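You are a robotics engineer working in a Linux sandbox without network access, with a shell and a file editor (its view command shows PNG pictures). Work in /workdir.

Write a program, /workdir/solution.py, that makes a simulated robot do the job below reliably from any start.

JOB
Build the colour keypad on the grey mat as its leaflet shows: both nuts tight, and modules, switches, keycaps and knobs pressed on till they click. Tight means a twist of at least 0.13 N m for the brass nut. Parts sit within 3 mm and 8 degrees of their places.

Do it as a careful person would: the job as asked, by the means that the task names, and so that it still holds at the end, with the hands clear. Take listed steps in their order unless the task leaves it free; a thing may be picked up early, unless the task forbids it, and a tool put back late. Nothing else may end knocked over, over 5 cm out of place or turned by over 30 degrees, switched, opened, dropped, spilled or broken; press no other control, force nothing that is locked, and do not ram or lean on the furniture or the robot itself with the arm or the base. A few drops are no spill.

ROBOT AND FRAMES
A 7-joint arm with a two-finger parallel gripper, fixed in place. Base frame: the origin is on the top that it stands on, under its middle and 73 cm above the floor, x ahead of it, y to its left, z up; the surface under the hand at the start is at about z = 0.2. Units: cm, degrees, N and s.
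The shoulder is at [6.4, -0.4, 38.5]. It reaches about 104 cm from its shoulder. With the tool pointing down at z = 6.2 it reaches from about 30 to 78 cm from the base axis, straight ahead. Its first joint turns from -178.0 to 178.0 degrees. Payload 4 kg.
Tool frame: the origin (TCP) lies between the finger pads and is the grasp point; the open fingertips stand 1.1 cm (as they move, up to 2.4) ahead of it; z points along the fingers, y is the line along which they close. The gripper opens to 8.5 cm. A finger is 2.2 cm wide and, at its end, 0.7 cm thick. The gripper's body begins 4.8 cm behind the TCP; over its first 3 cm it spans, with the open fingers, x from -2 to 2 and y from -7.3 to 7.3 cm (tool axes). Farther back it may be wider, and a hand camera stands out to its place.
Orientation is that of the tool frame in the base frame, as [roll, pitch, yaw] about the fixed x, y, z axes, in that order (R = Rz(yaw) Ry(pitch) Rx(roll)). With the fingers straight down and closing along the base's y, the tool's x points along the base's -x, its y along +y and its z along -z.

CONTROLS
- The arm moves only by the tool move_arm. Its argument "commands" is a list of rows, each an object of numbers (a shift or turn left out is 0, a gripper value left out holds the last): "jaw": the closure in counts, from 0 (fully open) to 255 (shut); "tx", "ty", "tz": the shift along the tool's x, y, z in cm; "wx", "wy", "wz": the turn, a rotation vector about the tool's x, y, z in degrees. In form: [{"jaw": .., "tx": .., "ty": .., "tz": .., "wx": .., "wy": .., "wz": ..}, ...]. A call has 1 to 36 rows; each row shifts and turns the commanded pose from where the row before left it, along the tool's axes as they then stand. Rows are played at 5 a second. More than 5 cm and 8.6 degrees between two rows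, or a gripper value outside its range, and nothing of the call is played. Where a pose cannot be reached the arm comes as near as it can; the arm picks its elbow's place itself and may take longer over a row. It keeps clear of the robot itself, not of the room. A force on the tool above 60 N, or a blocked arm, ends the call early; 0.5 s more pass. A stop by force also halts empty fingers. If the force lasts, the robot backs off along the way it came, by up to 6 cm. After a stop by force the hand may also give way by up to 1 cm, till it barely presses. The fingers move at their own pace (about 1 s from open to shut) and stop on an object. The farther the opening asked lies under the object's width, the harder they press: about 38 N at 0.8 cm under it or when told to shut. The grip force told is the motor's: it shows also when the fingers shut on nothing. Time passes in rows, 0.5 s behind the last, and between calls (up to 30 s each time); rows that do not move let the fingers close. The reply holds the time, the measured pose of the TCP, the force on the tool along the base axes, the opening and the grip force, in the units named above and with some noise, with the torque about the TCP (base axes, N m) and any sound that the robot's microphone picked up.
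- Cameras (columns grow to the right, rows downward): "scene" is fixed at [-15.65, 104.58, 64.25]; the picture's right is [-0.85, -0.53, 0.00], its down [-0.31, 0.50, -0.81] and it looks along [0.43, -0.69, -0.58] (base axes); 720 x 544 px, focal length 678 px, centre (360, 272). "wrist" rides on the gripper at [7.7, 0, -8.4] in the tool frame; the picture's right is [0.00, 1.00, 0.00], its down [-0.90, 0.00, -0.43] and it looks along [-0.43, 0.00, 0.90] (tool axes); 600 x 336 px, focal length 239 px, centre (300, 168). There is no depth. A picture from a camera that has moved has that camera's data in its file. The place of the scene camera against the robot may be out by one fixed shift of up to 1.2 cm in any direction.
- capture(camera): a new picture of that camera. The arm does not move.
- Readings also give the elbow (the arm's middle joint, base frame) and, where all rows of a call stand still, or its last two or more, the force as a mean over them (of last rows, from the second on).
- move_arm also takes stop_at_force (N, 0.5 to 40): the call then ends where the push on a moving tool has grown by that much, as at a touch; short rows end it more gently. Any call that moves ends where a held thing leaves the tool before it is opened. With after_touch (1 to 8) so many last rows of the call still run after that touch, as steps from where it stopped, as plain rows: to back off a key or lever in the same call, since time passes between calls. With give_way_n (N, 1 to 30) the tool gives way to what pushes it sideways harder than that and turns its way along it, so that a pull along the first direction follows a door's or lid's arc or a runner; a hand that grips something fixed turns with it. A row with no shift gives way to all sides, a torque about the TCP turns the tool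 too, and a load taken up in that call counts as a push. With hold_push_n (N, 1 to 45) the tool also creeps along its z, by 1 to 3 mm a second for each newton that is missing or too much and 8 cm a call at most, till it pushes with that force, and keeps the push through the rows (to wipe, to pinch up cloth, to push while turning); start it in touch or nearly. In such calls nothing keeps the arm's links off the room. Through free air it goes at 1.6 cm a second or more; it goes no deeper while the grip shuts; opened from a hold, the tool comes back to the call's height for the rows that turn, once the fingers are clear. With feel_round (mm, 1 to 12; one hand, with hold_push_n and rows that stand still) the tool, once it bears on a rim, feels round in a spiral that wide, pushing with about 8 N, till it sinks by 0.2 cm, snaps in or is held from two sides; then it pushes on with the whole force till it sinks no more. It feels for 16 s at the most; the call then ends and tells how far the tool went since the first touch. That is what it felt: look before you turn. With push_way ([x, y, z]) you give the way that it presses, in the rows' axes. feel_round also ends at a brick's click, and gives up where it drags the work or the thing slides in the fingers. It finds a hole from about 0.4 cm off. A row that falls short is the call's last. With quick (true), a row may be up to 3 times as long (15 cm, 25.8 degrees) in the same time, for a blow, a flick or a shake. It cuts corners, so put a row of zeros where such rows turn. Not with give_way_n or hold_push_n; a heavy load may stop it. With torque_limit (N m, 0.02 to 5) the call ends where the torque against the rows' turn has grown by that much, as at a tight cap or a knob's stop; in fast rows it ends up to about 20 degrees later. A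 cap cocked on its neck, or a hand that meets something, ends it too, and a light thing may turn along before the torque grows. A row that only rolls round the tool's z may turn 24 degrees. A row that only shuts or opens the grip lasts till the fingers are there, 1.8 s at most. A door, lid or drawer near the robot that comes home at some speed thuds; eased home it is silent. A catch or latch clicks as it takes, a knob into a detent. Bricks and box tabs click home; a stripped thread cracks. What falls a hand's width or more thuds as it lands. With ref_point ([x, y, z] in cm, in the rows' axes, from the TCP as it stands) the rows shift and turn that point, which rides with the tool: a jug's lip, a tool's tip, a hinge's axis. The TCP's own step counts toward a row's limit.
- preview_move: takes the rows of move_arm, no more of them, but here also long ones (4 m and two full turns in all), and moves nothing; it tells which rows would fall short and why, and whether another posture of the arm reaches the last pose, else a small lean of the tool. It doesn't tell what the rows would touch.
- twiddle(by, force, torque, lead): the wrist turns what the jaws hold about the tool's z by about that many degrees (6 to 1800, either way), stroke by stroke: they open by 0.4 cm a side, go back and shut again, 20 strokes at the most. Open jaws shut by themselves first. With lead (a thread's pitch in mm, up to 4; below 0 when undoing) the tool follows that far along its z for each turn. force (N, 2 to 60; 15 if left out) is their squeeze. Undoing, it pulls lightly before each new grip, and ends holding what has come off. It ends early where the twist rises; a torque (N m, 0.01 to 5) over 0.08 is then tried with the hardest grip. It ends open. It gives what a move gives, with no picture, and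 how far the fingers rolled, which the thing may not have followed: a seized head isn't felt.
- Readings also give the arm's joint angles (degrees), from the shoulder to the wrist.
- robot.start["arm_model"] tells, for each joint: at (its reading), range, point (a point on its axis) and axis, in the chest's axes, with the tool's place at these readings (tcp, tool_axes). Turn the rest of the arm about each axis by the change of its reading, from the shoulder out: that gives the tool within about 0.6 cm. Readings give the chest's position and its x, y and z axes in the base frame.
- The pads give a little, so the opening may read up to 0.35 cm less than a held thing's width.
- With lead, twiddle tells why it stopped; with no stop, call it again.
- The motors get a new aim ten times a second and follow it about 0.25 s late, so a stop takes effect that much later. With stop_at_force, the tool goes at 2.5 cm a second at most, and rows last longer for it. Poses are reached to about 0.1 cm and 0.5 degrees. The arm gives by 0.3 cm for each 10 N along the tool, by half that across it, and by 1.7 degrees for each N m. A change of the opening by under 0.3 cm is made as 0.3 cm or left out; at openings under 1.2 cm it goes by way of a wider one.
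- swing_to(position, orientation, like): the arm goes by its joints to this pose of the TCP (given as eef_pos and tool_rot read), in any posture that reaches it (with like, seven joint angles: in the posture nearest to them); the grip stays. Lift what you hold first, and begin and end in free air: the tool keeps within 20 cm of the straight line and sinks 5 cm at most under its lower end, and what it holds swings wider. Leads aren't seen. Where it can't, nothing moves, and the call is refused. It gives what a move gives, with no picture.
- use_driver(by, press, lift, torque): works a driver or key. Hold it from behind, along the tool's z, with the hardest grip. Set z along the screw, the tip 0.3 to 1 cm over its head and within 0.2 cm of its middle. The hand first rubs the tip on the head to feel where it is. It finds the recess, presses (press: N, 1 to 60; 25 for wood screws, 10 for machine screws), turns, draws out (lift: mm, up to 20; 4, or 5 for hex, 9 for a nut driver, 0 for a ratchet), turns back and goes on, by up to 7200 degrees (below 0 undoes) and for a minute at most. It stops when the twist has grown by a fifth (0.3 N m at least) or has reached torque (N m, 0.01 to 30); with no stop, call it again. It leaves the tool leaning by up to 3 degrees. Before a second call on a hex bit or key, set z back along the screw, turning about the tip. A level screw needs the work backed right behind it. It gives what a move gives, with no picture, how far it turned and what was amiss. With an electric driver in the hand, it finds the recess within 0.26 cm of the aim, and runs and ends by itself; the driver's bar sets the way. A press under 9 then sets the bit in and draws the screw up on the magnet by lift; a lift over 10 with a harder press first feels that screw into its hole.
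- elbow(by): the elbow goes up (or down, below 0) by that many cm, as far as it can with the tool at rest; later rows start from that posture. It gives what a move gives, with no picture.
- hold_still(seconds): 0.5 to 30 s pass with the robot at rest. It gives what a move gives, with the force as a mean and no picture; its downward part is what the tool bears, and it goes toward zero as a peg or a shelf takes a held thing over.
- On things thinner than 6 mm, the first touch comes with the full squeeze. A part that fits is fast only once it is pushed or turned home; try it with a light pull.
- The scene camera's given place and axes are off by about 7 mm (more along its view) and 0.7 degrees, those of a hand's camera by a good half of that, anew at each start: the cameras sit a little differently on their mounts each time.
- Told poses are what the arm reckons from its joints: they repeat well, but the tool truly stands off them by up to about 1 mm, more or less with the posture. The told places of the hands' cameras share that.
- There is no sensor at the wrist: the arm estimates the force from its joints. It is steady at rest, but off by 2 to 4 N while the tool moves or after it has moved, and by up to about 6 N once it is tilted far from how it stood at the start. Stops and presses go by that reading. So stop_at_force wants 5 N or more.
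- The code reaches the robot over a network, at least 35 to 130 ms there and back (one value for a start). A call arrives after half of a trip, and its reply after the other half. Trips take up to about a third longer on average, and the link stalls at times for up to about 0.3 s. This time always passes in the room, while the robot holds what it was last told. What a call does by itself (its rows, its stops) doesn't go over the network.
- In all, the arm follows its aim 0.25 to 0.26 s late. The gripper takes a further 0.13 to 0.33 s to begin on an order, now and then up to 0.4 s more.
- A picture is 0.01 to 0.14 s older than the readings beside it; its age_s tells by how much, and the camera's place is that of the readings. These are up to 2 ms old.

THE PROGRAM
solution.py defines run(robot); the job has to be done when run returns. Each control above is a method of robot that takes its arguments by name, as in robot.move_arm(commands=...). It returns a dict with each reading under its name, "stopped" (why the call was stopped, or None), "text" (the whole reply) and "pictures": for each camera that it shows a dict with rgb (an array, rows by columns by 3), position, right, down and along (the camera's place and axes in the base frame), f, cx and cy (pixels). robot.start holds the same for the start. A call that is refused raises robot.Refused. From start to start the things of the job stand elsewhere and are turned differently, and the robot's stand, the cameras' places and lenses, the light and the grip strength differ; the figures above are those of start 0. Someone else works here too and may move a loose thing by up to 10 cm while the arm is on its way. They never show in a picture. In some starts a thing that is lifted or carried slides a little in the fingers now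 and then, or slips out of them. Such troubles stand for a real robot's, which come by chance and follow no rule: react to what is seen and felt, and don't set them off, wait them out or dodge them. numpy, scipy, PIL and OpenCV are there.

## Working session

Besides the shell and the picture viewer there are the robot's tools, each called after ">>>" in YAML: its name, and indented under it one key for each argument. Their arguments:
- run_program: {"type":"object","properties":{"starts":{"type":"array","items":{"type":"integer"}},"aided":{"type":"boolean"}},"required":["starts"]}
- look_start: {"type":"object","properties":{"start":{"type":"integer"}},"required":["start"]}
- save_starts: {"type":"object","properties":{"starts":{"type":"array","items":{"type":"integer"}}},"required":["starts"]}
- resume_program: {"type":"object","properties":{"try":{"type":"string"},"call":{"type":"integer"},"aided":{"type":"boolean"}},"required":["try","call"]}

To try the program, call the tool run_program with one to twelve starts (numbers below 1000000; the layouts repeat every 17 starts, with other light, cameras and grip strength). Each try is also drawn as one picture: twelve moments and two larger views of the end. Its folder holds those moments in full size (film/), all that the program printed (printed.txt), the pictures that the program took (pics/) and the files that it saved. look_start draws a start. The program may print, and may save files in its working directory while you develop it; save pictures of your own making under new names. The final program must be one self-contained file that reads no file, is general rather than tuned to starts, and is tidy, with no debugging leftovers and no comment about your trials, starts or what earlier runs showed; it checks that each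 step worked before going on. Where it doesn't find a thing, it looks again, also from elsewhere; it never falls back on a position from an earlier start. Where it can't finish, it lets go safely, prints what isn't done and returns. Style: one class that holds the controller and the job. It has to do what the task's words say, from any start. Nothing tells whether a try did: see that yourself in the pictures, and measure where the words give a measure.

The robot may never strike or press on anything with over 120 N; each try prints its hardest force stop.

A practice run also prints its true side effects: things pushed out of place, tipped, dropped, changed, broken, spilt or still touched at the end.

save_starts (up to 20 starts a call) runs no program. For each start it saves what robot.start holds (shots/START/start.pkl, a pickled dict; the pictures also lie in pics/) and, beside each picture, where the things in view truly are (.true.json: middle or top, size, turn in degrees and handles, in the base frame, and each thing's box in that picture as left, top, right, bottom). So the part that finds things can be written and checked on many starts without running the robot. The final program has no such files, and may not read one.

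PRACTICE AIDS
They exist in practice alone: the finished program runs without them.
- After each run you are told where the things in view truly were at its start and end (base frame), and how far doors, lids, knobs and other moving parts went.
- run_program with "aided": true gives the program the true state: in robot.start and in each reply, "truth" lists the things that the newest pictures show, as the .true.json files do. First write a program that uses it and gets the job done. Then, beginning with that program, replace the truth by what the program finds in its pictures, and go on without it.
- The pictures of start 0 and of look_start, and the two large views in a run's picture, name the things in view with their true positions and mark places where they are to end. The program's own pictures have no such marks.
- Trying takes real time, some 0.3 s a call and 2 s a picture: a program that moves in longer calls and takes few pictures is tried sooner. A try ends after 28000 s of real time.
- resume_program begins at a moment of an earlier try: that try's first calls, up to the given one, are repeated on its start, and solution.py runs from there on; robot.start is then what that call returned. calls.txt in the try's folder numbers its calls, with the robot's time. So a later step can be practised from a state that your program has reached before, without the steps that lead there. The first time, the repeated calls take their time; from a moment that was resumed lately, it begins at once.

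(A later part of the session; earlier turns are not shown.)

View /workdir/v/a.png

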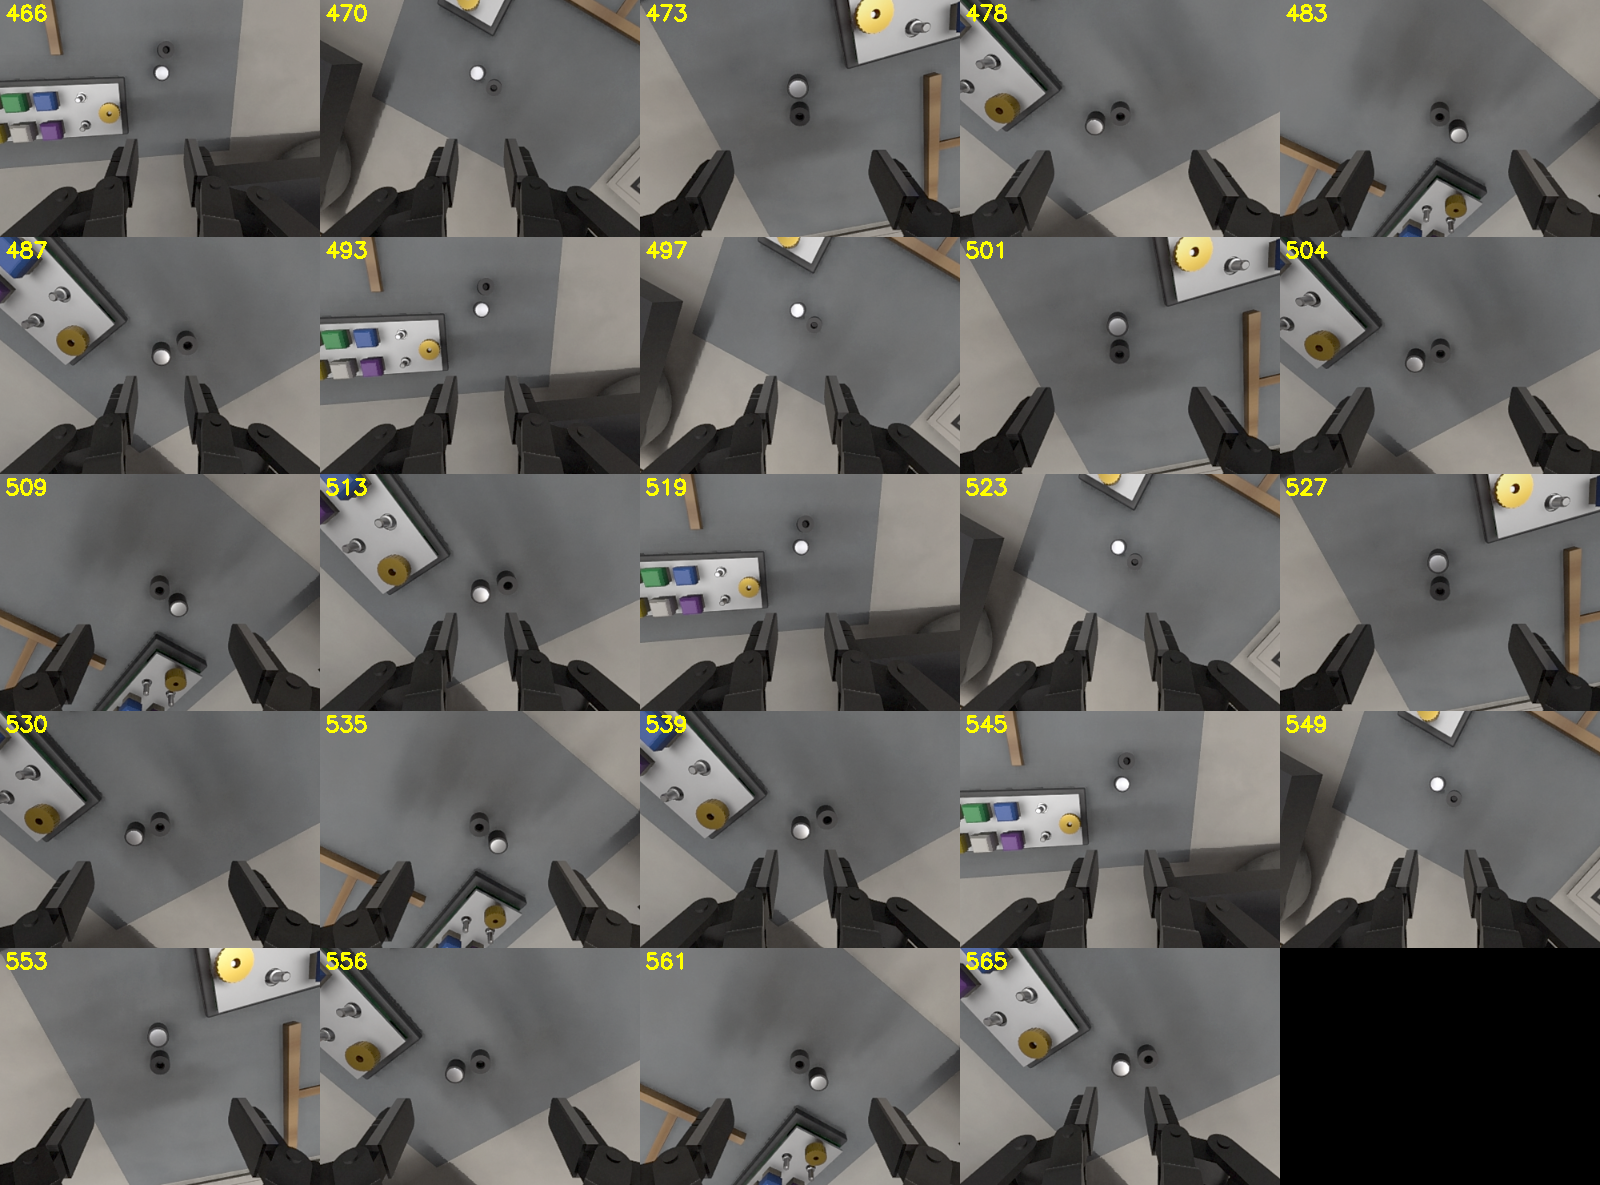

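```bash
cd /workdir && cat src/h_survey.py && cat src/i_hand.py
```

```text
    # ---- taking stock

    def take_mat(self, pose):
        """Keeps the mat's frame with its y toward the leaflet, which stands on the side away from the robot."""
        self.mat = pose if carry(inverse(pose), SHOULDER)[1] < 0 else pose @ turn(z=180)
        self.leaflet = self.mat @ LEAFLET

    def note_leaflet(self, view):
        """Finds by its drawing of the keypad how far to the left or right the leaflet stands."""
        fit = refine_long([view], MODELS["leaflet"], self.leaflet, 16, 0.8)
        if fit.support > 0.4:
            self.leaflet = fit.pose

    def views_of_the_table(self):
        """First the scene camera's picture, then pictures from high above, all round the robot."""
        picture = self.robot.start["pictures"]["scene"]
        yield [make_view(picture, told_camera(picture), neutral_colour(picture["rgb"]))]
        views = []
        for bearing in range(-100, 101, 40):
            pose = turn(z=bearing) @ upright((48, 0, 40), 0) @ turn(y=22)
            if self.swing(pose, natural_joints(pose, 0)):
                views.append(self.look())
        yield views

    def find_mat(self):
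        """Finds the mat, takes its grey as the neutral colour, and gives a view of all of it."""
        for views in self.views_of_the_table():
            self.take_mat(scan(views, MODELS["mat"], MAT_TOP, (15, 0), 65, 1.5, range(180), True).pose)
            yaw = yaw_of(self.mat)
            if view := self.look_at(carry(self.mat, (0, 6, 0)), 46, [yaw + 90]):
                spots = project(view, carry(self.mat, MODELS["mat"].point * 0.8))
                self.neutral = np.median(sample(cv2.blur(view.picture["rgb"], (5, 5)), spots[None])[0], axis=0)
                view = self.look()
                found = scan([view], MODELS["mat"], MAT_TOP, self.mat[:2, 3], 6, 2.5, yaw + np.arange(-5, 6), True)
                self.take_mat(refine([view], MODELS["mat"], found.pose).pose)
                if found.score > 0.15:
                    self.note_leaflet(view)
                    return view
            self.mat = None
        raise Missing("the grey mat was not found")

    def survey(self, rows, columns):
        heading, views = yaw_of(self.mat) + 90, []
        for index, across in enumerate(rows):
            for along in columns[::(-1) ** index]:
                views.append(self.look_at(carry(self.mat, (along, across, 0)), 23, [heading, heading + 180]))
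        return [view for view in views if view]

    def search(self, views, kind, middle, within, heights):
        """The likeliest pose of a large part that lies at one of some heights, or None."""
        found = max((scan(views, OUTLINES[kind], z, middle, within, 3.5, range(0, PARTS[kind].period, 2))
                     for z in heights), key=lambda entry: entry.score)
        return refine_long(views, MODELS[kind], found.pose).pose if found.score > PARTS[kind].chance else None

    def calibrate_camera(self, plate, far_views):
        """Finds how the wrist camera sits, from near and far views of the plate; gives the plate's pose."""
        radial = outward_at(plate[:3, 3])
        views = [self.look_at(carry(plate, (along, 0, 0.3)), 18.5, [radial + heading], pitch)
                 for along, heading, pitch in ((-4, -100, 0), (-4, 0, 20), (4, 0, -12), (4, 100, 0))]
        views = [view for view in views if view]
        if len(views) < 3:
            return None
        rough = calibrate(views, self.mount, plate, 1.0, [plate_in_view(view, plate) for view in views])
        level = RACK_TOP if rough.plate[2, 3] > 0.7 else MAT_TOP
        fit = calibrate(views, rough.mount, shift(z=level - rough.plate[2, 3]) @ rough.plate, 1e-3)
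        if fit.support < 0.4:
            return None
        for view in far_views:
            view.camera = view.tool @ fit.mount
            if refine([view], MODELS["plate"], fit.plate).support > 0.45:
                views.append(view)
        fit = calibrate(views, fit.mount, fit.plate, 1e-3)
        self.mount = fit.mount
        return fit.plate

    def take_stock(self):
        overview = self.find_mat()
        for rows, columns in [SURVEY, *SEARCHES[:2]]:
            views = self.survey(rows, columns)
            plate = self.search(views, "plate", self.mat[:2, 3], 36, [RACK_TOP])
            if plate is not None and (plate := self.calibrate_camera(plate, views)) is not None:
                break
        else:
            raise Missing("the plate was not found")
        for view in [overview, *views]:
            view.camera = view.tool @ self.mount
        self.take_mat(refine_long([overview], MODELS["mat"], self.mat, 1.6, 1.2).pose)
        self.take_mat(refine(views, MODELS["mat"], self.mat).pose)
        self.note_leaflet(overview)
        self.things = [Thing("plate", plate)]
        for kind, heights in (("board", [RACK_TOP, MAT_TOP]), ("base", [MAT_TOP]), ("rack", [MAT_TOP])):
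            middle, within = (self.mat[:2, 3], 11) if kind == "rack" else (self.mat[:2, 3], 38)
            pose = self.search([self.behind(view, self.things) for view in views], kind, middle, within, heights)
            if pose is not None:
                self.things.append(Thing(kind, pose))
        for view in views:
            self.note_parts(view, middle_of_view(view), 24)
        for thing in self.things:
            thing.sure = thing.kind not in SMALL or thing.merit > 0.15 and not self.on_the_edge(thing)

    def look_under_the_parts(self):
        """Looks at the rack and round it, which the board and the plate hid till they were taken off."""
        middle = carry(self.mat, (0, 4, 0))
        views = self.views_over(middle)
        pose = self.search([self.behind(view, [self.keypad]) for view in views], "rack", middle[:2], 8, [MAT_TOP])
        if pose is not None:
            self.things = [thing for thing in self.things if thing.kind != "rack"] + [Thing("rack", pose, sure=True)]
        for view in views:
            self.note_parts(view, middle, 14)

    def on_our_side(self, point):
        """Whether a point lies where this kit's parts can: not under the robot, the leaflet or the other kit."""
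        along, across, _ = carry(inverse(self.mat), point)
        other_kit = along < -31 and -17 < across < 17
        leaflets = min(distances([point], pose, solids)[0] for pose, solids in self.fixtures()[1::2]) < 0.3
        return not other_kit and not leaflets and norm(point[:2]) > 13 and abs(along) < 45 and -36 < across < 28

    def on_the_edge(self, thing):
        """Whether a small part lies so near the mat's edge that it may stand askew."""
        return abs((np.abs(carry(inverse(self.mat), thing.middle)[:2]) - MAT_HALF).max()) < 1.6

    def past(self, view, things):
        """The view with what the robot and some things hide left out."""
        view = self.behind(view, things)
        view.blockers.append((np.eye(4), ROBOT_SOLIDS))
        return view

    def note_parts(self, view, middle, within):
        """Adds what a view shows of upright small parts round a point to the evidence for each of them."""
        view = self.past(view, [thing for thing in self.things if not thing.plain])
        marks = [mark for mark in blobs(view, middle, within + 1.5) if self.on_our_side(mark.point)]
        fits = []
        for mark in marks:
            for kind in SMALL:
                if norm(mark.colour[1:] - PARTS[kind].hue) < 0.42:
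                    poses = [frame(*mark.point[:2], self.floor_at(mark.point), yaw)
                             for yaw in range(0, PARTS[kind].period, 10 if PARTS[kind].period > 15 else 15)]
                    fits.append(locate(view, kind, poses, max(PARTS[kind].width / 2.4, 1.0)))
        for thing in self.things:
            if thing.plain and norm(thing.pose[:2, 3] - middle[:2]) < within:
                fits.append(locate(view, thing.kind, [thing.pose @ turn(z=yaw) for yaw in (-8, 0, 8)], 0.5))
        fits = sorted((fit for fit in fits if fit and fit.score > 0.2), key=lambda fit: -fit.score)
        for fit in fits:
            fit.merit = max(fit.score - PARTS[fit.kind].chance, -0.03)
        for fit in fits:
            if any(other.kind not in KEYS and other.kind != fit.kind and apart(other.pose, fit.pose) < 1.7
                   and other.merit > (0 if fit.kind in KEYS else max(fit.merit, 0)) for other in fits):
                fit.merit = -0.15
        kept = []
        for thing in self.things:
            if thing.plain:
                same = [fit for fit in fits if fit.kind == thing.kind and apart(fit.pose, thing.pose) < 1.2]
                fits = [fit for fit in fits if fit not in same]
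                if same:
                    thing.merit += same[0].merit
                    thing.pose, thing.score = same[0].pose, same[0].score
                elif norm(thing.pose[:2, 3] - middle[:2]) < within and in_sight(
                        view, carry(thing.pose, oblong(2, 2, 0.9))).all():
                    if all(norm(mark.point[:2] - thing.pose[:2, 3]) > 1.7 for mark in marks):
                        continue
                    thing.merit, thing.score = thing.merit - 0.2, 0.0
            if not thing.plain or thing.merit > 0:
                kept.append(thing)
        for fit in fits:
            if fit.merit > 0 and not any(
                    fit.kind == thing.kind and apart(fit.pose, thing.pose) < 1.2 for thing in kept):
                kept.append(fit)
        self.things = kept

    # ---- finding what has moved or fallen

    def namesakes(self, thing):
        """A thing and every other guess at what lies in its place."""
        return [other for other in self.things if other is thing or thing.kind in SMALL and other.kind in SMALL
                and norm(other.middle[:2] - thing.middle[:2]) < 1.5]

    def forget(self, things):
        self.things = [thing for thing in self.things if thing not in things]

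    def levels_at(self, point):
        """The heights of the surfaces that a small part near a point may lie on, from the table up."""
        near = [(carry(thing.pose, body.high)[2], norm(body.high - body.low) > 10) for thing in self.things
                if thing.kind not in SMALL for body in thing.bulk
                if np.all(np.abs(carry(inverse(thing.pose), point) - (body.low + body.high) / 2)[:2]
                          < (body.high - body.low)[:2] / 2 + 1.1)]
        levels, deck = [self.floor_at(point)], max((top for top, large in near if large), default=0.0)
        for top, _ in sorted(near):
            if top >= deck and top > levels[-1] + 0.3:
                levels.append(top)
        return levels

    def views_round(self, point, distance=17.5):
        """Views of a point, aslant from three sides."""
        self.rise_to(HOVER + 2)
        if self.opening < 8:
            self.set_opening(8.5)
        turns = (-110, 0, 110) if self.roll < 0 else (110, 0, -110)
        views = [self.look_at(point, distance, outward_at(point) + heading * np.array([1, 0.6, 1.3]), 0, 24)
                 for heading in turns]
        return [view for view in views if view]

    def weigh(self, fit, views):
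        """Takes off a fit's score what chance adds on the keypad's busy top; voids it where it cannot be right."""
        buried = self.clearances(fit.middle[None], [thing for thing in self.things if thing.kind in SMALL])[0] < 0.3
        if buried or not fit.score or norm(hue_at(views, fit.middle) - PARTS[fit.kind].hue) > 0.4:
            fit.score = 0.0
        fit.score -= 0.12 * (fit.middle[2] > 2.6)
        return fit

    def examine(self, thing):
        """Finds from close by how a small part lies; tells whether it is there and of its kind.

        A leaning pose has to fit better than one that rests on a face, unless the radio's blue vouches for it.
        """
        kind, views = thing.kind, [self.past(view, []) for view in self.views_round(thing.middle)]
        levels, askew = self.levels_at(thing.middle), self.on_the_edge(thing)
        fits = [self.weigh(fit_from_all_sides(views, kind, poses, askew=askew or level > MAT_TOP), views)
                for level in levels for poses in rest_poses(kind, np.append(thing.middle[:2], level))]
        best = max(fits, key=lambda fit: fit.score - 0.07 * fit.toppled)
        if 0.25 < best.score < CONVINCING:
            best = self.weigh(fit_leaning(views, max(fits, key=lambda fit: fit.score)), views)
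            best.score -= 0.05 * (kind != "radio")
        spot = np.append(best.middle[:2], levels[0])
        rivals = [fit_from_all_sides(views, other, rest_poses(other, spot)[0], askew=askew)
                  for other in SMALL if other != kind and norm(np.subtract(PARTS[other].hue, PARTS[kind].hue)) < 0.3]
        self.trace("examined", thing.kind, len(views), " ".join(f"{f.kind[:2]}{tip_of(f.pose):.0f}:{f.score:.2f}" for f in fits + rivals), best.pose)
        wrong_module = kind in SOCKETS and shows_navy(views, best.pose) != (kind == "radio")
        if len(views) < 2 or best.score < CONVINCING or wrong_module or any(
                rival.score > best.score and norm(rival.middle - best.middle) < 1.2 for rival in rivals):
            return False
        self.forget([*self.namesakes(best), thing])
        thing.pose, thing.score, thing.merit, thing.sure = best.pose, best.score, PROVEN, True
        self.things.append(thing)
        return True

    def letdowns_at(self, thing):
        """How often such a part has been expected in vain at a thing's place."""
        return sum(kind == thing.kind and norm(place[:2] - thing.middle[:2]) < 1.5 for kind, place in self.letdowns)

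    def suspects(self, kind, views, point, within, known):
        """Fits of a small part to whatever some views show round a point that is not known, the likeliest first."""
        spots = [np.append(mark.point[:2], self.floor_at(mark.point)) for view in views
                 for mark in blobs(self.past(view, known), middle_of_view(view), 24)
                 if norm(mark.colour[1:] - PARTS[kind].hue) < 0.8 and self.on_our_side(mark.point)]
        grid = carry(self.keypad.pose, list(product(np.arange(-11, 12, 2.2), (-2, 0, 2), [0])))
        spots += [np.append(place[:2], level) for place in grid for level in self.levels_at(place)[1:]]
        tried, fits = [], []
        for spot in spots:
            if norm(spot[:2] - point[:2]) < within and all(norm((spot - other) * [1, 1, 4]) > 1.2 for other in tried):
                tried.append(spot)
                near = sorted((view for view in views if in_sight(view, spot[None] + UP)[0]),
                              key=lambda view: norm(view.camera[:3, 3] - spot))[:3]
                poses = sum(rest_poses(kind, spot, 30), [])
                fit = self.weigh(fit_from_all_sides(near, kind, poses, 1.2, spot[2] > MAT_TOP), near)
                fit.merit = (fit.score - 0.1 * (len(near) < 2) - 0.15 * self.letdowns_at(fit)
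                             - norm(spot[:2] - point[:2]) / 200)
                if fit.score > 0.25 and all(norm(fit.middle - thing.middle) > 1.2 for thing in known):
< truncated lines 259-326 >
..."The likely places of a kind of part, the surest first."""
        def lead(thing):
            return thing.merit - max((other.merit for other in self.namesakes(thing) if other is not thing), default=0)
        return sorted((thing for thing in self.things if thing.kind == kind and lead(thing) > 0
                       and (thing.merit > PROVEN - 1 or self.letdowns_at(thing) < 2)), key=lambda thing: -lead(thing))

    def find(self, kind):
        """A part of a kind; where none is known, the table is searched, wider and from other places each time."""
        while not self.candidates(kind):
            if not self.searches:
                raise Missing(f"the {kind} was not found")
            rows, columns = self.searches.pop(0)
            self.trace("search", kind)
            views = self.survey(rows, columns)
            if kind in SMALL:
                for view in views:
                    self.note_parts(view, middle_of_view(view), 24)
                if not self.candidates(kind):
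                    trusted = (rows, columns) == SEARCHES[0]
                    known = [thing for thing in self.things if thing.kind not in SMALL or thing.sure and trusted]
                    self.seek(kind, views, self.mat[:3, 3], 99, known)
            else:
                pose = self.search([self.behind(view, self.things) for view in views], kind, self.mat[:2, 3], 38,
                                   [RACK_TOP, MAT_TOP])
                if pose is not None:
                    self.things.append(Thing(kind, pose, sure=True))
        return self.candidates(kind)[0]

    # ---- picking up and putting down

    def stances(self, centre, axes, width, leans):
        """The tool poses within reach that have the fingertips just past a point, at some leans."""
        straight = shift(*centre) @ axes @ shift(z=fingertip(width) - 0.5) @ turn(x=180)
        for lean in leans:
            tool = leaned(straight, centre, straight[:3, 1], lean)
            tool = backed(tool, max(0, self.floor_at(centre) + 0.05 - finger_depth(tool, width)) / -tool[2, 2])
            roll = abs(self.roll_at(tool))
            if in_reach(tool) and in_reach(backed(tool, 5)) and roll < 190 - 1.5 * abs(lean):
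                yield tool, lean, roll

    def square_grasps(self, thing):
        """Ways to take a thing by the sides that it is fitted by, the handiest first."""
        entry, small, options = PARTS[thing.kind], thing.kind in SMALL, []
        grips = [0.1] if small and self.on_the_edge(thing) else np.arange(entry.grip, max(entry.grip, 0) + 0.1, 0.3)
        leans = range(LEANS[0], LEANS[1] + 1, 5) if small else range(-30, 31, 5)
        for spin in range(0, 360, min(entry.period, 180)):
            pose = thing.pose @ turn(z=spin)
            if small and abs(pose[2, 1]) > 0.1:
                continue
            later = abs(self.roll_at(upright(self.keypad.pose[:3, 3], yaw_of(self.keypad.pose) + spin)))
            axes = turn(z=yaw_of(pose)) if small else shift(*-pose[:3, 3]) @ pose
            for grip, along in product(grips, [0] if small else np.arange(-10, 10.1, 0.5)):
                centre = thing.middle if small and thing.toppled else carry(pose, (along, 0, grip + 0.5))
                for tool, lean, roll in self.stances(centre, axes, entry.width, leans):
                    if small and thing.toppled:
                        cost = righting_cost(tip_of(pose), lean) + roll / 10
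                    else:
                        cost = (0.5 * abs(lean) + 8 * bool(lean) + 2 * abs(along)
                                + max(roll, later * (entry.period == 360)) / 60)
                    cost += 20 * max(0, grip - entry.grip)
                    options += [Grasp(tool, min(entry.width + 2 * gap, 8.5), lean, spin * (entry.period < 180),
                                      cost + extra) for gap, extra in ((0.7, 0), (0.35, 3))]
        return sorted(options, key=lambda option: option.cost)[:400]

    def rough_grasps(self, thing):
        """Ways to take a small part anyhow, only to move it to a better place."""
        corners, options = carry(thing.pose, MODELS[thing.kind].corners), []
        for spin, offset, rise in product(range(0, 360, 30), (0, -0.4, 0.4, -0.8, 0.8), (0, 0.5)):
            axes = turn(z=yaw_of(thing.pose) + spin)
            width, centre = np.ptp(corners @ axes[:3, 1]), thing.middle + carry(axes, (offset, 0, rise))
            for tool, lean, roll in self.stances(centre, axes, width, range(-30, 31, 15)):
                cost = abs(lean) + 15 * abs(offset) + 30 * rise + 15 * bool(spin % 90) + roll / 60
                options.append(Grasp(tool, width + 0.8, lean, 0, cost, rough=True))
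        return sorted(options, key=lambda option: option.cost)

    def room_for(self, grasp, ignore):
        """The clearance of the hand on the last of its way to a grasp."""
        return min(self.room(backed(grasp.tool, back), grasp.opening, ignore) - min(0.1 * back, 0.5)
                   for back in (0, 1.2, 2.5, 5, 9))

    def plan_grasp(self, thing, ignore=()):
        """The handiest way to take a thing that keeps the hand clear of the others, or None."""
        tight = []
        for option in self.square_grasps(thing) + (self.rough_grasps(thing) if thing.kind in SMALL else []):
            option.room = self.room_for(option, [*self.namesakes(thing), *ignore])
            if option.room > 0.25 and self.can_reach(option.tool):
                return option
            if -0.1 < option.room <= 0.25:
                tight.append(option)
        tight.sort(key=lambda option: -option.room)
        return next((option for option in tight if self.can_reach(option.tool)), None)

    def clear_away(self, thing, kept):
        """Moves a small part to a free place, away from a thing that stands for the room to be kept."""
        if self.pick_up(thing):
            self.things.append(kept)
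            try:
                self.put_aside()
            finally:
                self.forget([kept])
        else:
            self.look_again(thing)

    def make_room(self, thing):
        """Moves away a small part that keeps the hand from another thing; tells whether there was one."""
        others = [other for other in self.things if other.kind in SMALL and other not in self.namesakes(thing)]
        grasp = self.plan_grasp(thing, others)
        for other in others if grasp else []:
            rest = [third for third in self.things if third is not other]
            if self.room_for(grasp, rest) < 0.25 and self.plan_grasp(other):
                kept = Thing(thing.kind, shift(*thing.middle[:2]), merit=0.0)
                kept.bulk = lump(10, 10, 2)
                self.clear_away(other, kept)
                return True
        return False

    def approach(self, tool, opening=None):
        """Goes to where the fingertips wait over a pose, and looks."""
        tips = carry(tool, (0, 0, fingertip(self.opening if opening is None else opening)))
        self.travel(backed(tool, max(HOVER - tips[2], 2.0) / -tool[2, 2]), opening, 0)
        self.settle(self.aim)
        return self.look()

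    def close_in(self, goal, force=9.0, stride=0.5):
        """Goes straight to a pose, feeling for anything in the way; tells whether it got there."""
        return self.glide(goal, stride=stride, rest=1, stop_at_force=force)

    def set_opening(self, opening):
        self.play([self.aim], opening)

    def check_place(self, thing, view, examined):
        """Corrects a thing's pose by a view; tells whether it is still there."""
        shape = MODELS[thing.kind]
        if examined:
            pose = refine([view], shape, thing.pose, reaches=(2.5, 2, 1.5)).pose
            thing.pose = pose if apart(pose, thing.pose) < 0.3 else thing.pose
            return borne_out(view, shape, thing.pose) > 0.3
        if thing.kind in SMALL:
            before = thing.pose
            self.note_parts(view, thing.pose[:3, 3], 6.5)
            return thing in self.things and thing.score > 0.52 and apart(thing.pose, before) < 0.7
        fit = refine_long([view], shape, thing.pose)
        self.trace("check", thing.kind, fit.support, inverse(thing.pose) @ fit.pose)
        if fit.support > 0.3:
            thing.pose = fit.pose
            self.note_parts(view, thing.pose[:3, 3], 9)
        return fit.support > 0.3

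    def pick_up(self, thing):
        """Takes a thing and lifts it clear; gives the grasp used, or None if the thing was not as expected."""
        entry, examined = PARTS[thing.kind], False
        for _ in range(5):
            if thing.kind in SMALL and not (examined or thing.sure and thing.plain):
                if not (examined := self.examine(thing)):
                    return None
            plan = self.plan_grasp(thing)
            if plan is None:
                self.trace("hemmed", thing.kind, thing.pose)
                if self.make_room(thing):
                    continue
                return None
            before = thing.pose
            if not self.check_place(thing, self.approach(plan.tool, plan.opening), examined):
                if examined or thing.kind not in SMALL or thing not in self.things:
                    return None
                thing.sure = False
                continue
            thing.pose = nearest_twin(thing.kind, thing.pose, before)
            plan.tool = thing.pose @ inverse(before) @ plan.tool
            room = min(self.room(backed(plan.tool, back), plan.opening, self.namesakes(thing)) for back in (0, 2))
            if apart(thing.pose, before) < 0.8 and norm(rotation_vector(inverse(before) @ thing.pose)) < 8 \
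                    and room > min(plan.room, 0.25) - 0.15:
                break
        else:
            return None
        self.trace("grasp", thing.kind, thing.pose, thing.score, thing.merit, plan.lean, plan.rough, plan.room)
        above = self.aim
        self.glide(backed(plan.tool, 2.2))
        arrived = self.close_in(plan.tool) or plan.rough and self.height_over(plan.tool) < 0.7
        if arrived:
            if abs(self.height_over(plan.tool)) > 0.06 and lean_of(plan.tool) < 1 and not plan.rough:
                self.settle(plan.tool)
            self.set_opening(0.0 if plan.rough or entry.width < 2.5 else entry.width - 1.5)
        width = self.state["grip_width"]
        too_high = thing.kind in SOCKETS and self.height_over(plan.tool) > 0.2
        square = abs(width - entry.width + 0.1) < 0.4 and not too_high
        if not arrived or not (width > 0.8 if plan.rough else square):
            self.set_opening(plan.opening)
            self.glide(above)
            return None
        thing.grip = inverse(self.tool()) @ thing.pose @ turn(z=plan.spin)
        if not plan.rough:
            thing.grip = squared(thing.grip)
        self.forget(self.namesakes(thing))
        self.held = thing
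        self.glide(backed(self.aim, norm(above[:3, 3] - self.aim[:3, 3])), stride=1.5)
        return plan

    def release(self, rise=4.0):
        """Opens the fingers a little and draws them back."""
        width, self.held = self.state["grip_width"], None
        self.set_opening(min(width + (0.7 if width < 5 else 1.3), 8.5))
        self.glide(backed(self.aim, rise), rest=2)

    def tool_for(self, pose):
        """The tool pose that puts the held thing down at a pose, with the fingers just off the table."""
        goal = pose @ inverse(self.held.grip)
        depth = finger_depth(goal, self.state["grip_width"])
        return shift(z=max(0.03, self.floor_at(pose[:3, 3]) + 0.05 - depth)) @ goal

    def put_at(self, pose):
        thing, goal = self.held, self.tool_for(pose)
        self.trace("set down", thing.kind, pose, lean_of(goal))
        self.travel(shift(z=1.5) @ goal, rest=0)
        self.close_in(goal, 6.0 + lean_of(goal) / 15, 0.3)
        thing.pose, thing.merit, thing.sure = pose, 1.0, tilt_of(pose) < 1
        self.things.append(thing)
        self.release()

    def set_down(self, poses):
        """Puts the held thing down at the first of some poses that the hand can get to."""
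        for pose in poses:
            goal = self.tool_for(pose)
            ways = [shift(z=1.5) @ goal] + [backed(goal, back) for back in (0, 2.5, 5)]
            if all(map(in_reach, ways)) and abs(self.roll_at(goal)) < 165 - 1.5 * lean_of(goal) and all(
                    self.room(way, self.state["grip_width"] + 1) > 0.4 for way in ways) and self.can_reach(goal):
                self.put_at(pose)
                return
        raise Trouble(f"there is no room to put the {self.held.kind} down")

    def free_poses(self, tips):
        """Poses for the held part on free spots of the mat, by its tip first and then by nearness to the hand."""
        thing = self.held
        spots = carry(self.mat, [(along, across, 0) for along in range(-24, 25, 2) for across in range(-13, 14, 2)])
        radii, room = norm(spots[:, :2] - SHOULDER[:2], axis=1), self.clearances(spots + UP)
        cost = norm(spots - self.aim[:3, 3], axis=1) + 30 * (3.5 - room).clip(0) + 99 * (np.abs(radii - 49) > 17)
        for tip in tips:
            tool = turn(y=tip) @ inverse(thing.grip)
            if LEANS[0] - 1 < np.degrees(np.arctan2(tool[2, 0], -tool[2, 2])) < LEANS[1] + 1:
                roomy = (3 * np.abs(radii - 48) + 10 * (7 - room).clip(0)) * (abs(tip) > 45)
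                for spot in spots[np.argsort(cost + roomy)][:60]:
                    poses = [resting(thing.kind, spot, yaw, tip) for yaw in range(0, 360, 20)]
                    yield from sorted(poses, key=lambda pose: abs(self.roll_at(pose @ inverse(thing.grip))))[:8]

    def put_aside(self):
        """Puts the held small part down as nearly upright as the hand can."""
        square = abs(self.held.grip[1, 1]) > 0.99
        self.set_down(self.free_poses((0, 10, -10, 20, -20, 50, -50, 90, -90, 105, -105, 180) if square else
                                      (tip_of(self.held.pose),)))

    def empty_hand(self):
        """Puts down what the hand holds: a large part where it came from, a small one aside, to be examined again."""
        thing = self.held
        if thing and thing.kind in SMALL:
            self.rise_to(self.aim[2, 3] + 3)
            self.settle(self.aim)
            self.put_aside()
            thing.sure = False
        elif thing:
            self.put_at(thing.pose)

    def fetch(self, kind):
        """Takes a part so that it hangs straight under the fingers."""
        for _ in range(12):
            thing = self.find(kind)
            plan = self.pick_up(thing)
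            if plan is None:
                self.trace("missed", kind, thing.pose, thing.score)
                self.look_again(thing)
            elif kind in SMALL and (plan.lean or plan.rough or not thing.plain or self.on_the_edge(thing)):
                self.put_aside()
            else:
                return
        raise Missing(f"the {kind} could not be taken")
```

```bash
cd /workdir && cat src/c_vision.py && cat t21.py | head -40 && cat ed.py && cat dbg.py
```

```text
# ------------------------------------------------------------------------------------------ vision


def told_camera(picture):
    pose = shift(*picture["position"])
    axes = np.column_stack([picture["right"], picture["down"], picture["along"]])
    pose[:3, :3] = Rotation.from_matrix(axes).as_matrix()
    return pose


def neutral_colour(rgb):
    """The colour of the dull surfaces that fill most of a picture."""
    pixels = cv2.blur(rgb.astype(np.float32), (5, 5))[::4, ::4].reshape(-1, 3)
    brightness = pixels.mean(1)
    return np.median(pixels[brightness > 0.6 * np.median(brightness)], axis=0)


def make_view(picture, camera, neutral):
    """A picture as (log brightness, red over green, yellow over blue), with the neutral colour at zero."""
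    rgb = cv2.GaussianBlur(picture["rgb"].astype(np.float32), (0, 0), 0.6) / np.float32(neutral)
    red, green, blue = rgb.transpose(2, 0, 1)
    level = rgb.mean(2)
    image = np.dstack([np.log((level + 0.3) / 1.3), (red - green) / (level + 0.25),
                       ((red + green) / 2 - blue) / (level + 0.25)]).astype(np.float32)
    return SimpleNamespace(picture=picture, image=image, slope=np.dstack(np.gradient(image, axis=(1, 0))),
                           camera=camera, focal=picture["f"], centre=np.array([picture["cx"], picture["cy"]]),
                           size=np.array(image.shape[1::-1]), blockers=[])


def project(view, points):
    local = (np.asarray(points) - view.camera[:3, 3]) @ view.camera[:3, :3]
    return view.centre + view.focal * local[..., :2] / np.maximum(local[..., 2:], 1e-3)


def unproject(view, pixel, z):
    ray = view.camera[:3, :3] @ np.append((np.asarray(pixel) - view.centre) / view.focal, 1.0)
    return view.camera[:3, 3] + ray * (z - view.camera[2, 3]) / min(ray[2], -1e-3)


def middle_of_view(view):
    """The point of the table in the middle of what the fingers leave free of a view."""
    return unproject(view, view.centre - (0, 40), 0)


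def sample(image, pixels):
    """Values at (rows, columns, 2) sub-pixel places."""
    places = np.clip(pixels - 0.5, -9, 9999).astype(np.float32)
    return cv2.remap(image, places, None, cv2.INTER_LINEAR, borderMode=cv2.BORDER_REPLICATE)


def hidden(points, eye, solids):
    """Which points have one of the solids between them and the eye, all in the same frame."""
    result = np.zeros(len(points), bool)
    for body in solids:
        if not body.flat:
            height = points @ body.planes[:, :3].T + body.planes[:, 3] + 0.02
            slope = (eye - points) @ body.planes[:, :3].T
            crossing = -height / np.where(np.abs(slope) < 1e-9, 1e-9, slope)
            enter = np.where(slope < 0, crossing, 0).max(1)
            result |= np.maximum(enter, 0) < np.where(slope >= 0, crossing, 1).min(1).clip(max=1)
    return result


def in_sight(view, points):
    """Which points lie in the picture and clear of the hand and what it holds."""
    pixels = project(view, points)
    seen = np.all((pixels > 3) & (pixels < view.size - 3), axis=1)
    for pose, solids in view.blockers:
        back = inverse(pose)
        seen[seen] = ~hidden(carry(back, points[seen]), carry(back, view.camera[:3, 3]), solids)
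    return seen


def visible_edges(view, shape, pose):
    """The edge points of a model that a view should show: outlines, and creases under lit faces."""
    eye = carry(inverse(pose), view.camera[:3, 3])
    ray = eye - shape.point
    first, second = np.sum(shape.first * ray, 1) > 0, np.sum(shape.second * ray, 1) > 0
    lighter = (shape.first - shape.second) @ pose[2, :3]
    crease = first & second & shape.shaded & (np.abs(lighter) > 0.3)
    face = np.where(first[:, None], shape.first, shape.second)
    steep = (face @ pose[2, :3] < 0.3) & (np.sum(face * unit(ray), 1) > 0.2)
    contrast = np.where(steep[:, None], shape.side_contrast, shape.contrast)
    on_its_like = shape.shaded & hidden(shape.point, shape.point - ray, shape.alike)
    chosen = np.flatnonzero((first != second) & ~on_its_like | crease)
    chosen = chosen[~hidden(shape.point[chosen], eye, shape.solids)]
    chosen = chosen[in_sight(view, carry(pose, shape.point[chosen]))]
    crease, point = crease[chosen, None], shape.point[chosen]
    outward = np.where(crease, (shape.second - shape.first)[chosen] * np.sign(lighter[chosen, None]),
                       point - shape.inside[chosen])
    across = np.cross(ray[chosen], shape.tangent[chosen])
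    across = (across * np.sign(np.sum(across * outward, 1, keepdims=True))) @ pose[:3, :3].T
    in_picture = across @ view.camera[:3, :2]
    point = carry(pose, point)
    depth = (point - view.camera[:3, 3]) @ view.camera[:3, 2:3]
    scale = view.focal / depth / np.maximum(norm(in_picture, axis=1, keepdims=True), 1e-9)
    return SimpleNamespace(point=point, pixel=project(view, point), normal=unit(in_picture), gain=across * scale,
                           contrast=np.where(crease, [1.0, 0.0, 0.0], contrast[chosen]), paint=shape.paint[chosen],
                           course=shape.tangent[chosen, :2] ** 2,
                           weight=shape.weight[chosen] * np.where(crease[:, 0], 0.5, 1.0))


def measure_edges(view, edges, reach):
    """For each edge point: how many pixels outward the nearest fitting step lies, and how clear it is."""
    steps = np.arange(-reach - 1.5, reach + 1.6, 0.5)
    profile = sample(view.image, edges.pixel[:, None] + edges.normal[:, None] * steps[:, None])
    profile = np.einsum("nsc,nc->ns", profile, edges.contrast)
    drop, steps = profile[:, :-2] - profile[:, 2:], steps[1:-1]
    before, middle, after = drop[:, :-2], drop[:, 1:-1], drop[:, 2:]
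    merit = np.sqrt(middle.clip(0)) * ((middle >= before) & (middle > after))
    merit *= np.exp(-0.5 * (steps[1:-1] / (0.8 * reach)) ** 2)
    best = np.arange(len(drop)), merit.argmax(1)
    bend = np.minimum(before[best] - 2 * middle[best] + after[best], -1e-6)
    offset = steps[1:-1][best[1]] + np.clip(0.25 * (before[best] - after[best]) / bend, -0.5, 0.5)
    strength = middle[best].clip(0) * (merit[best] > 0)
    return offset, strength ** 2 / (strength ** 2 + 0.03 ** 2)


def best_shift(view, edges, reach):
    """The whole-pixel shift that lays a model's edges best on the picture's, and how well they lie then."""
    steps = np.arange(-reach, reach + 1)
    columns = np.clip(edges.pixel[:, :1].astype(int) + steps, 0, view.size[0] - 1)
    rows = np.clip(edges.pixel[:, 1:].astype(int) + steps, 0, view.size[1] - 1)
    wanted = -(edges.normal[:, :, None] * edges.contrast[:, None]).reshape(-1, 6, 1).astype(np.float32)
    drop = (view.slope[rows[:, :, None], columns[:, None]].reshape(len(rows), -1, 6) @ wanted)[..., 0]
    scores = edges.weight @ (drop / (np.abs(drop) + 0.04)) / edges.weight.sum()
    row, column = divmod(scores.argmax(), len(steps))
    return np.array([steps[column], steps[row]]), scores.max()


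def looks_of(view, shape, pose):
    """The visible edges of each look that a model has."""
    looks = [visible_edges(view, look, pose) for look in (shape, shape.glinting) if look]
    return [edges for edges in looks if len(edges.point) >= 6]


def likeness(view, shape, pose):
    """How well a view agrees with a model at a pose, from -1 to 1; the paint that agrees least counts extra."""
    best = 0.0
    for edges in looks_of(view, shape, pose):
        sides = sample(view.image, edges.pixel[:, None] + edges.normal[:, None] * [[-1], [1]])
        drop = np.sum((sides[:, 0] - sides[:, 1]) * edges.contrast, axis=1)
        agreement, weight = drop / (np.abs(drop) + 0.08), edges.weight / edges.weight.sum()
        paints = [weight * (edges.paint == paint) for paint in set(edges.paint) - {"shadow"}]
        least = min((share @ agreement / share.sum() for share in paints if share.sum() > 0.06), default=0.0)
        best = max(best, 0.6 * weight @ agreement + 0.4 * least)
    return best


def edge_equations(view, shape, pose, reach):
    """Offsets of a model's edges in a view, with robust weights and the share that is borne out."""
    looks = looks_of(view, shape, pose)
    if not looks:
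        return None
    edges = looks[0] if len(looks) == 1 else max(looks, key=lambda look: best_shift(view, look, 1)[1])
    edges.offset, clarity = measure_edges(view, edges, reach)
    edges.clear = edges.weight * clarity
    edges.trust = edges.clear / (1 + (edges.offset / (0.35 * reach)) ** 2)
    edges.borne = edges.clear * np.exp(-0.5 * (edges.offset / 0.8) ** 2)
    return edges


def borne_out(view, shape, pose):
    """The share of a model's edges that a view shows sharply in their places, allowing for bright things' bloom."""
    edges = edge_equations(view, shape, pose, 3)
    if not edges:
        return 0.0
    offsets = edges.offset - np.linspace(-1, 1, 9)[:, None]
    return (np.exp(-0.5 * (offsets / 0.7) ** 2) @ edges.clear).max() / edges.weight.sum()


def motion_rows(edges, pivot):
    """The pixels by which each edge point moves per cm and per degree about a pivot."""
    return np.c_[edges.gain, np.radians(np.cross(edges.point - pivot, edges.gain))]


def nudged(pose, step):
    """A pose moved by a shift and a turn about its own origin, both along the base axes."""
    return shift(*(pose[:3, 3] + step[:3])) @ turn(*step[3:]) @ shift(*-pose[:3, 3]) @ pose


LYING = (9, 9, 1e-3, 1e-3, 1e-3, 90)
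TOPPLED = (9, 9, 0.05, 1e-3, 6, 90)
ASKEW = (9, 9, 0.1, 6, 6, 90)
FREE = (9, 9, 0.3, 20, 20, 90)
IN_HAND = (0.5, 0.1, 0.2, 1, 3, 1)
FALLEN = (9, 9, 3, 20, 20, 90)


def refine(views, shape, pose, doubt=LYING, reaches=(4, 3, 2, 2, 1.5, 1.5), axes=np.eye(3)):
    """Fits a model's pose to the views. doubt is how far the shifts and turns along axes may be out.

    The support is the share of its edges that is borne out, along its length or its width, whichever is less.
    """
    basis = np.kron(np.eye(2), axes) * doubt
    total, found = np.zeros(6), []
    for reach in reaches:
        found = [edges for view in views if (edges := edge_equations(view, shape, pose, reach))]
        if not found:
            return SimpleNamespace(pose=pose, support=0.0)
        rows = np.vstack([motion_rows(edges, pose[:3, 3]) for edges in found]) @ basis
        weighted = rows.T * np.concatenate([edges.trust for edges in found])
        step = np.linalg.solve(weighted @ rows + np.eye(6),
                               weighted @ np.concatenate([edges.offset for edges in found]) - total)
        pose, total = nudged(pose, basis @ step), total + step
    support = sum(edges.borne @ edges.course for edges in found) / sum(
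        edges.weight @ edges.course + 0.5 for edges in found)
    return SimpleNamespace(pose=pose, support=support.min())


def refine_long(views, shape, pose, along=0.8, across=0.0):
    """Fits a long thing that may be out by so much along and across its length."""
    level = turn(z=yaw_of(pose))
    fits = [refine(views, shape, shift(*carry(level, (x, y, 0))) @ pose) for x, y in product(
        *(np.arange(-slack, slack + 0.01, 0.4) for slack in (along, across)))]
    return refine(views, shape, max(fits, key=lambda fit: fit.support).pose)


def scan(views, shape, z, middle, within, scale, yaws, dull_inside=False):
    """Searches the table round a point for a large flat thing; gives its likeliest pose and the score."""
    count = fft.next_fast_len(int(2 * (within + shape.high[0] + 3) * scale))
    line = (np.arange(count) - count // 2) / scale
    grid = np.dstack([*np.meshgrid(line + middle[0], line + middle[1]), np.full((count, count), z + shape.point[0, 2])])
    kinds, kind_of = np.unique(shape.contrast, axis=0, return_inverse=True)
    slopes, colour, cover = np.zeros((len(kinds), count, count), complex), np.zeros((count, count)), 0
    for view in views:
        seen = cv2.erode(in_sight(view, grid.reshape(-1, 3)).reshape(count, count).astype(np.uint8), np.ones((5, 5)))
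        pixels_per_cell = view.focal / norm(view.camera[:3, 3] - [*middle, z]) / scale
        image = sample(cv2.GaussianBlur(view.image, (0, 0), max(0.5, 0.6 * pixels_per_cell)), project(view, grid))
        down, right = np.gradient(np.moveaxis(image @ kinds.T, 2, 0), axis=(1, 2))
        slopes += seen * (right + 1j * down) / (np.hypot(right, down) + 0.03)
        colour += seen * np.minimum(norm(image[..., 1:], axis=2) / 0.3, 1)
        cover = cover + seen
    spectra, colour = fft.fft2(slopes / np.maximum(cover, 1)), colour / np.maximum(cover, 1)
    colour_spectrum = fft.fft2(colour)
    barred = (norm(grid[..., :2], axis=2) < shape.high[1] + 12) | (np.hypot(*np.meshgrid(line, line)) > within)
    level = np.abs(shape.tangent[:, 2]) < 0.1
    weight = shape.weight * level / np.sum(shape.weight * level)
    normal = shape.tangent[:, 1] - 1j * shape.tangent[:, 0]
    best = (-np.inf, None)
    for yaw in yaws:
        cells = np.round(carry(turn(z=yaw), shape.point)[:, :2] * scale).astype(int)
        stamp = np.zeros(spectra.shape, complex)
        np.add.at(stamp, (kind_of, cells[:, 1], cells[:, 0]), -normal * weight * np.exp(1j * np.radians(yaw)))
        product = np.sum(spectra * np.conj(fft.fft2(stamp)), axis=0)
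        if dull_inside:
            area = cv2.fillConvexPoly(np.zeros((count, count)), cv2.convexHull(cells + count // 2), 1.0)
            product -= colour_spectrum * np.conj(fft.fft2(fft.ifftshift(area))) / area.sum()
        scores = fft.ifft2(product).real - 9 * barred
        row, column = np.unravel_index(scores.argmax(), scores.shape)
        if scores[row, column] > best[0]:
            best = (scores[row, column], frame(*grid[row, column, :2], z, yaw))
    return SimpleNamespace(score=best[0], pose=best[1])


def plate_in_view(view, plate):
    """The plate's pose in the camera's own frame, however far the camera's told place is out."""
    fits = [refine([view], MODELS["plate"], plate @ shift(*offset), (9, 9, 2, 3, 3, 9), (8, 6, 4, 3, 2, 1.5))
            for offset in product((0, -0.6, 0.6, -1.2, 1.2), (-0.5, 0.5), (-0.5, 0.5))]
    return inverse(view.camera) @ max(fits, key=lambda fit: fit.support).pose


def calibrate(views, mount, plate, height_doubt, guides=None):
    """Fits the wrist camera's place on the tool, and the plate's pose, to views of the plate.

    guides are the plate's poses in each camera's frame; they lead the first steps.
    """
    doubt = np.array([1, 1, 1, 0.6, 0.6, 0.6, 9, 9, height_doubt, 1e-3, 1e-3, 3])
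    total = np.zeros(12)
    for count, reach in enumerate((4, 4, 4, 3, 2, 2, 1.5, 1.5)):
        normal, demand, supports = np.eye(12), -total, []
        for index, view in enumerate(views):
            view.camera = view.tool @ mount
            edges = edge_equations(view, MODELS["plate"], plate, reach)
            supports.append(edges.borne.sum() / edges.weight.sum() if edges else 0.0)
            if edges:
                if guides and count < 2:
                    led = project(view, carry(view.camera @ guides[index] @ inverse(plate), edges.point))
                    edges.offset, edges.trust = np.sum((led - edges.pixel) * edges.normal, 1), edges.weight / 10
                of_camera = -motion_rows(edges, view.camera[:3, 3]) @ np.kron(np.eye(2), view.tool[:3, :3])
                rows = np.c_[of_camera, motion_rows(edges, plate[:3, 3])] * doubt
                normal += (rows.T * edges.trust) @ rows
                demand = demand + (rows.T * edges.trust) @ edges.offset
        step = np.linalg.solve(normal, demand)
        total += step
        mount, plate = nudged(mount, (step * doubt)[:6]), nudged(plate, (step * doubt)[6:])
    return SimpleNamespace(mount=mount, plate=plate, support=min(supports))


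from dbg import *
import glob
def pic(f):
    j=json.load(open(f[:-4]+'.json')); j['rgb']=cv2.imread(f)[:,:,::-1].copy(); return j
if __name__=='__main__':
    F=sorted(glob.glob('runs/036_start83/pics/*_wrist.png'),key=lambda s:int(s.split('/')[-1].split('_')[0]))
    caps=[int(l.split()[0]) for l in open('runs/036_start83/calls.txt') if 'capture' in l]
    print(len(F),len(caps)); ims=[]
    for n,f in zip(caps,F[1:]):
        if 462<=n<=566:
            p=pic(f); print(n,np.round(p['position'],1),np.round(p['along'],2),end=';')
            im=cv2.resize(gam(p['rgb'])[20:316,100:500],(320,237)); cv2.putText(im,str(n),(5,20),0,.7,(255,255,0),2); ims.append(im)
    tile(ims,5)
def sub(f, old, new, n=1):
    f='src/'+f if '/' not in f else f
    s=open(f).read(); assert s.count(old)>=1, (f, old); open(f,'w').write(s.replace(old,new,n))
def between(f, a, b, new):
    f='src/'+f if '/' not in f else f
    s=open(f).read(); i=s.index(a); j=s.index(b,i) if b else len(s); open(f,'w').write(s[:i]+new+s[j:])
from full import *
import pickle,json,time
np.set_printoptions(precision=2,suppress=True,linewidth=200)
def gam(a,g=.65): return (255*(a/255.)**g).astype(np.uint8)
def overlay(view,items,k=2,crop=None,g=.65):
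    im=cv2.resize(gam(view.picture['rgb'],g),None,fx=k,fy=k,interpolation=cv2.INTER_CUBIC)
    for it in items:
        n,pose=it[:2]; e=visible_edges(view,MODELS[n] if isinstance(n,str) else n,pose)
        for p,nn in zip(e.pixel*k-.5,e.normal):
            t=np.array([-nn[1],nn[0]])*k*.6
            cv2.line(im,tuple(np.round((p-t)*16).astype(int).tolist()),tuple(np.round((p+t)*16).astype(int).tolist()),(255,0,255),1,cv2.LINE_AA,4)
        if len(it)>2 and len(e.pixel): cv2.putText(im,it[2],tuple(int(a) for a in e.pixel.min(0)*k),0,.45,(255,255,0),1)
    if crop is not None:
        u,v,w,h=crop; im=cv2.getRectSubPix(im,(w*k,h*k),(float(u*k),float(v*k)))
    return im
def tile(ims,n,name='v/a.png'):
    ims=list(ims)+[np.zeros_like(ims[0])]*(-len(ims)%n)
    cv2.imwrite('/workdir/'+name,np.vstack([np.hstack(ims[k:k+n]) for k in range(0,len(ims),n)])[:,:,::-1])
def pp(p): return f'({p[0,3]:.2f},{p[1,3]:.2f},{p[2,3]:.2f} y{yaw_of(p):.1f} t{tilt_of(p):.1f})'
```

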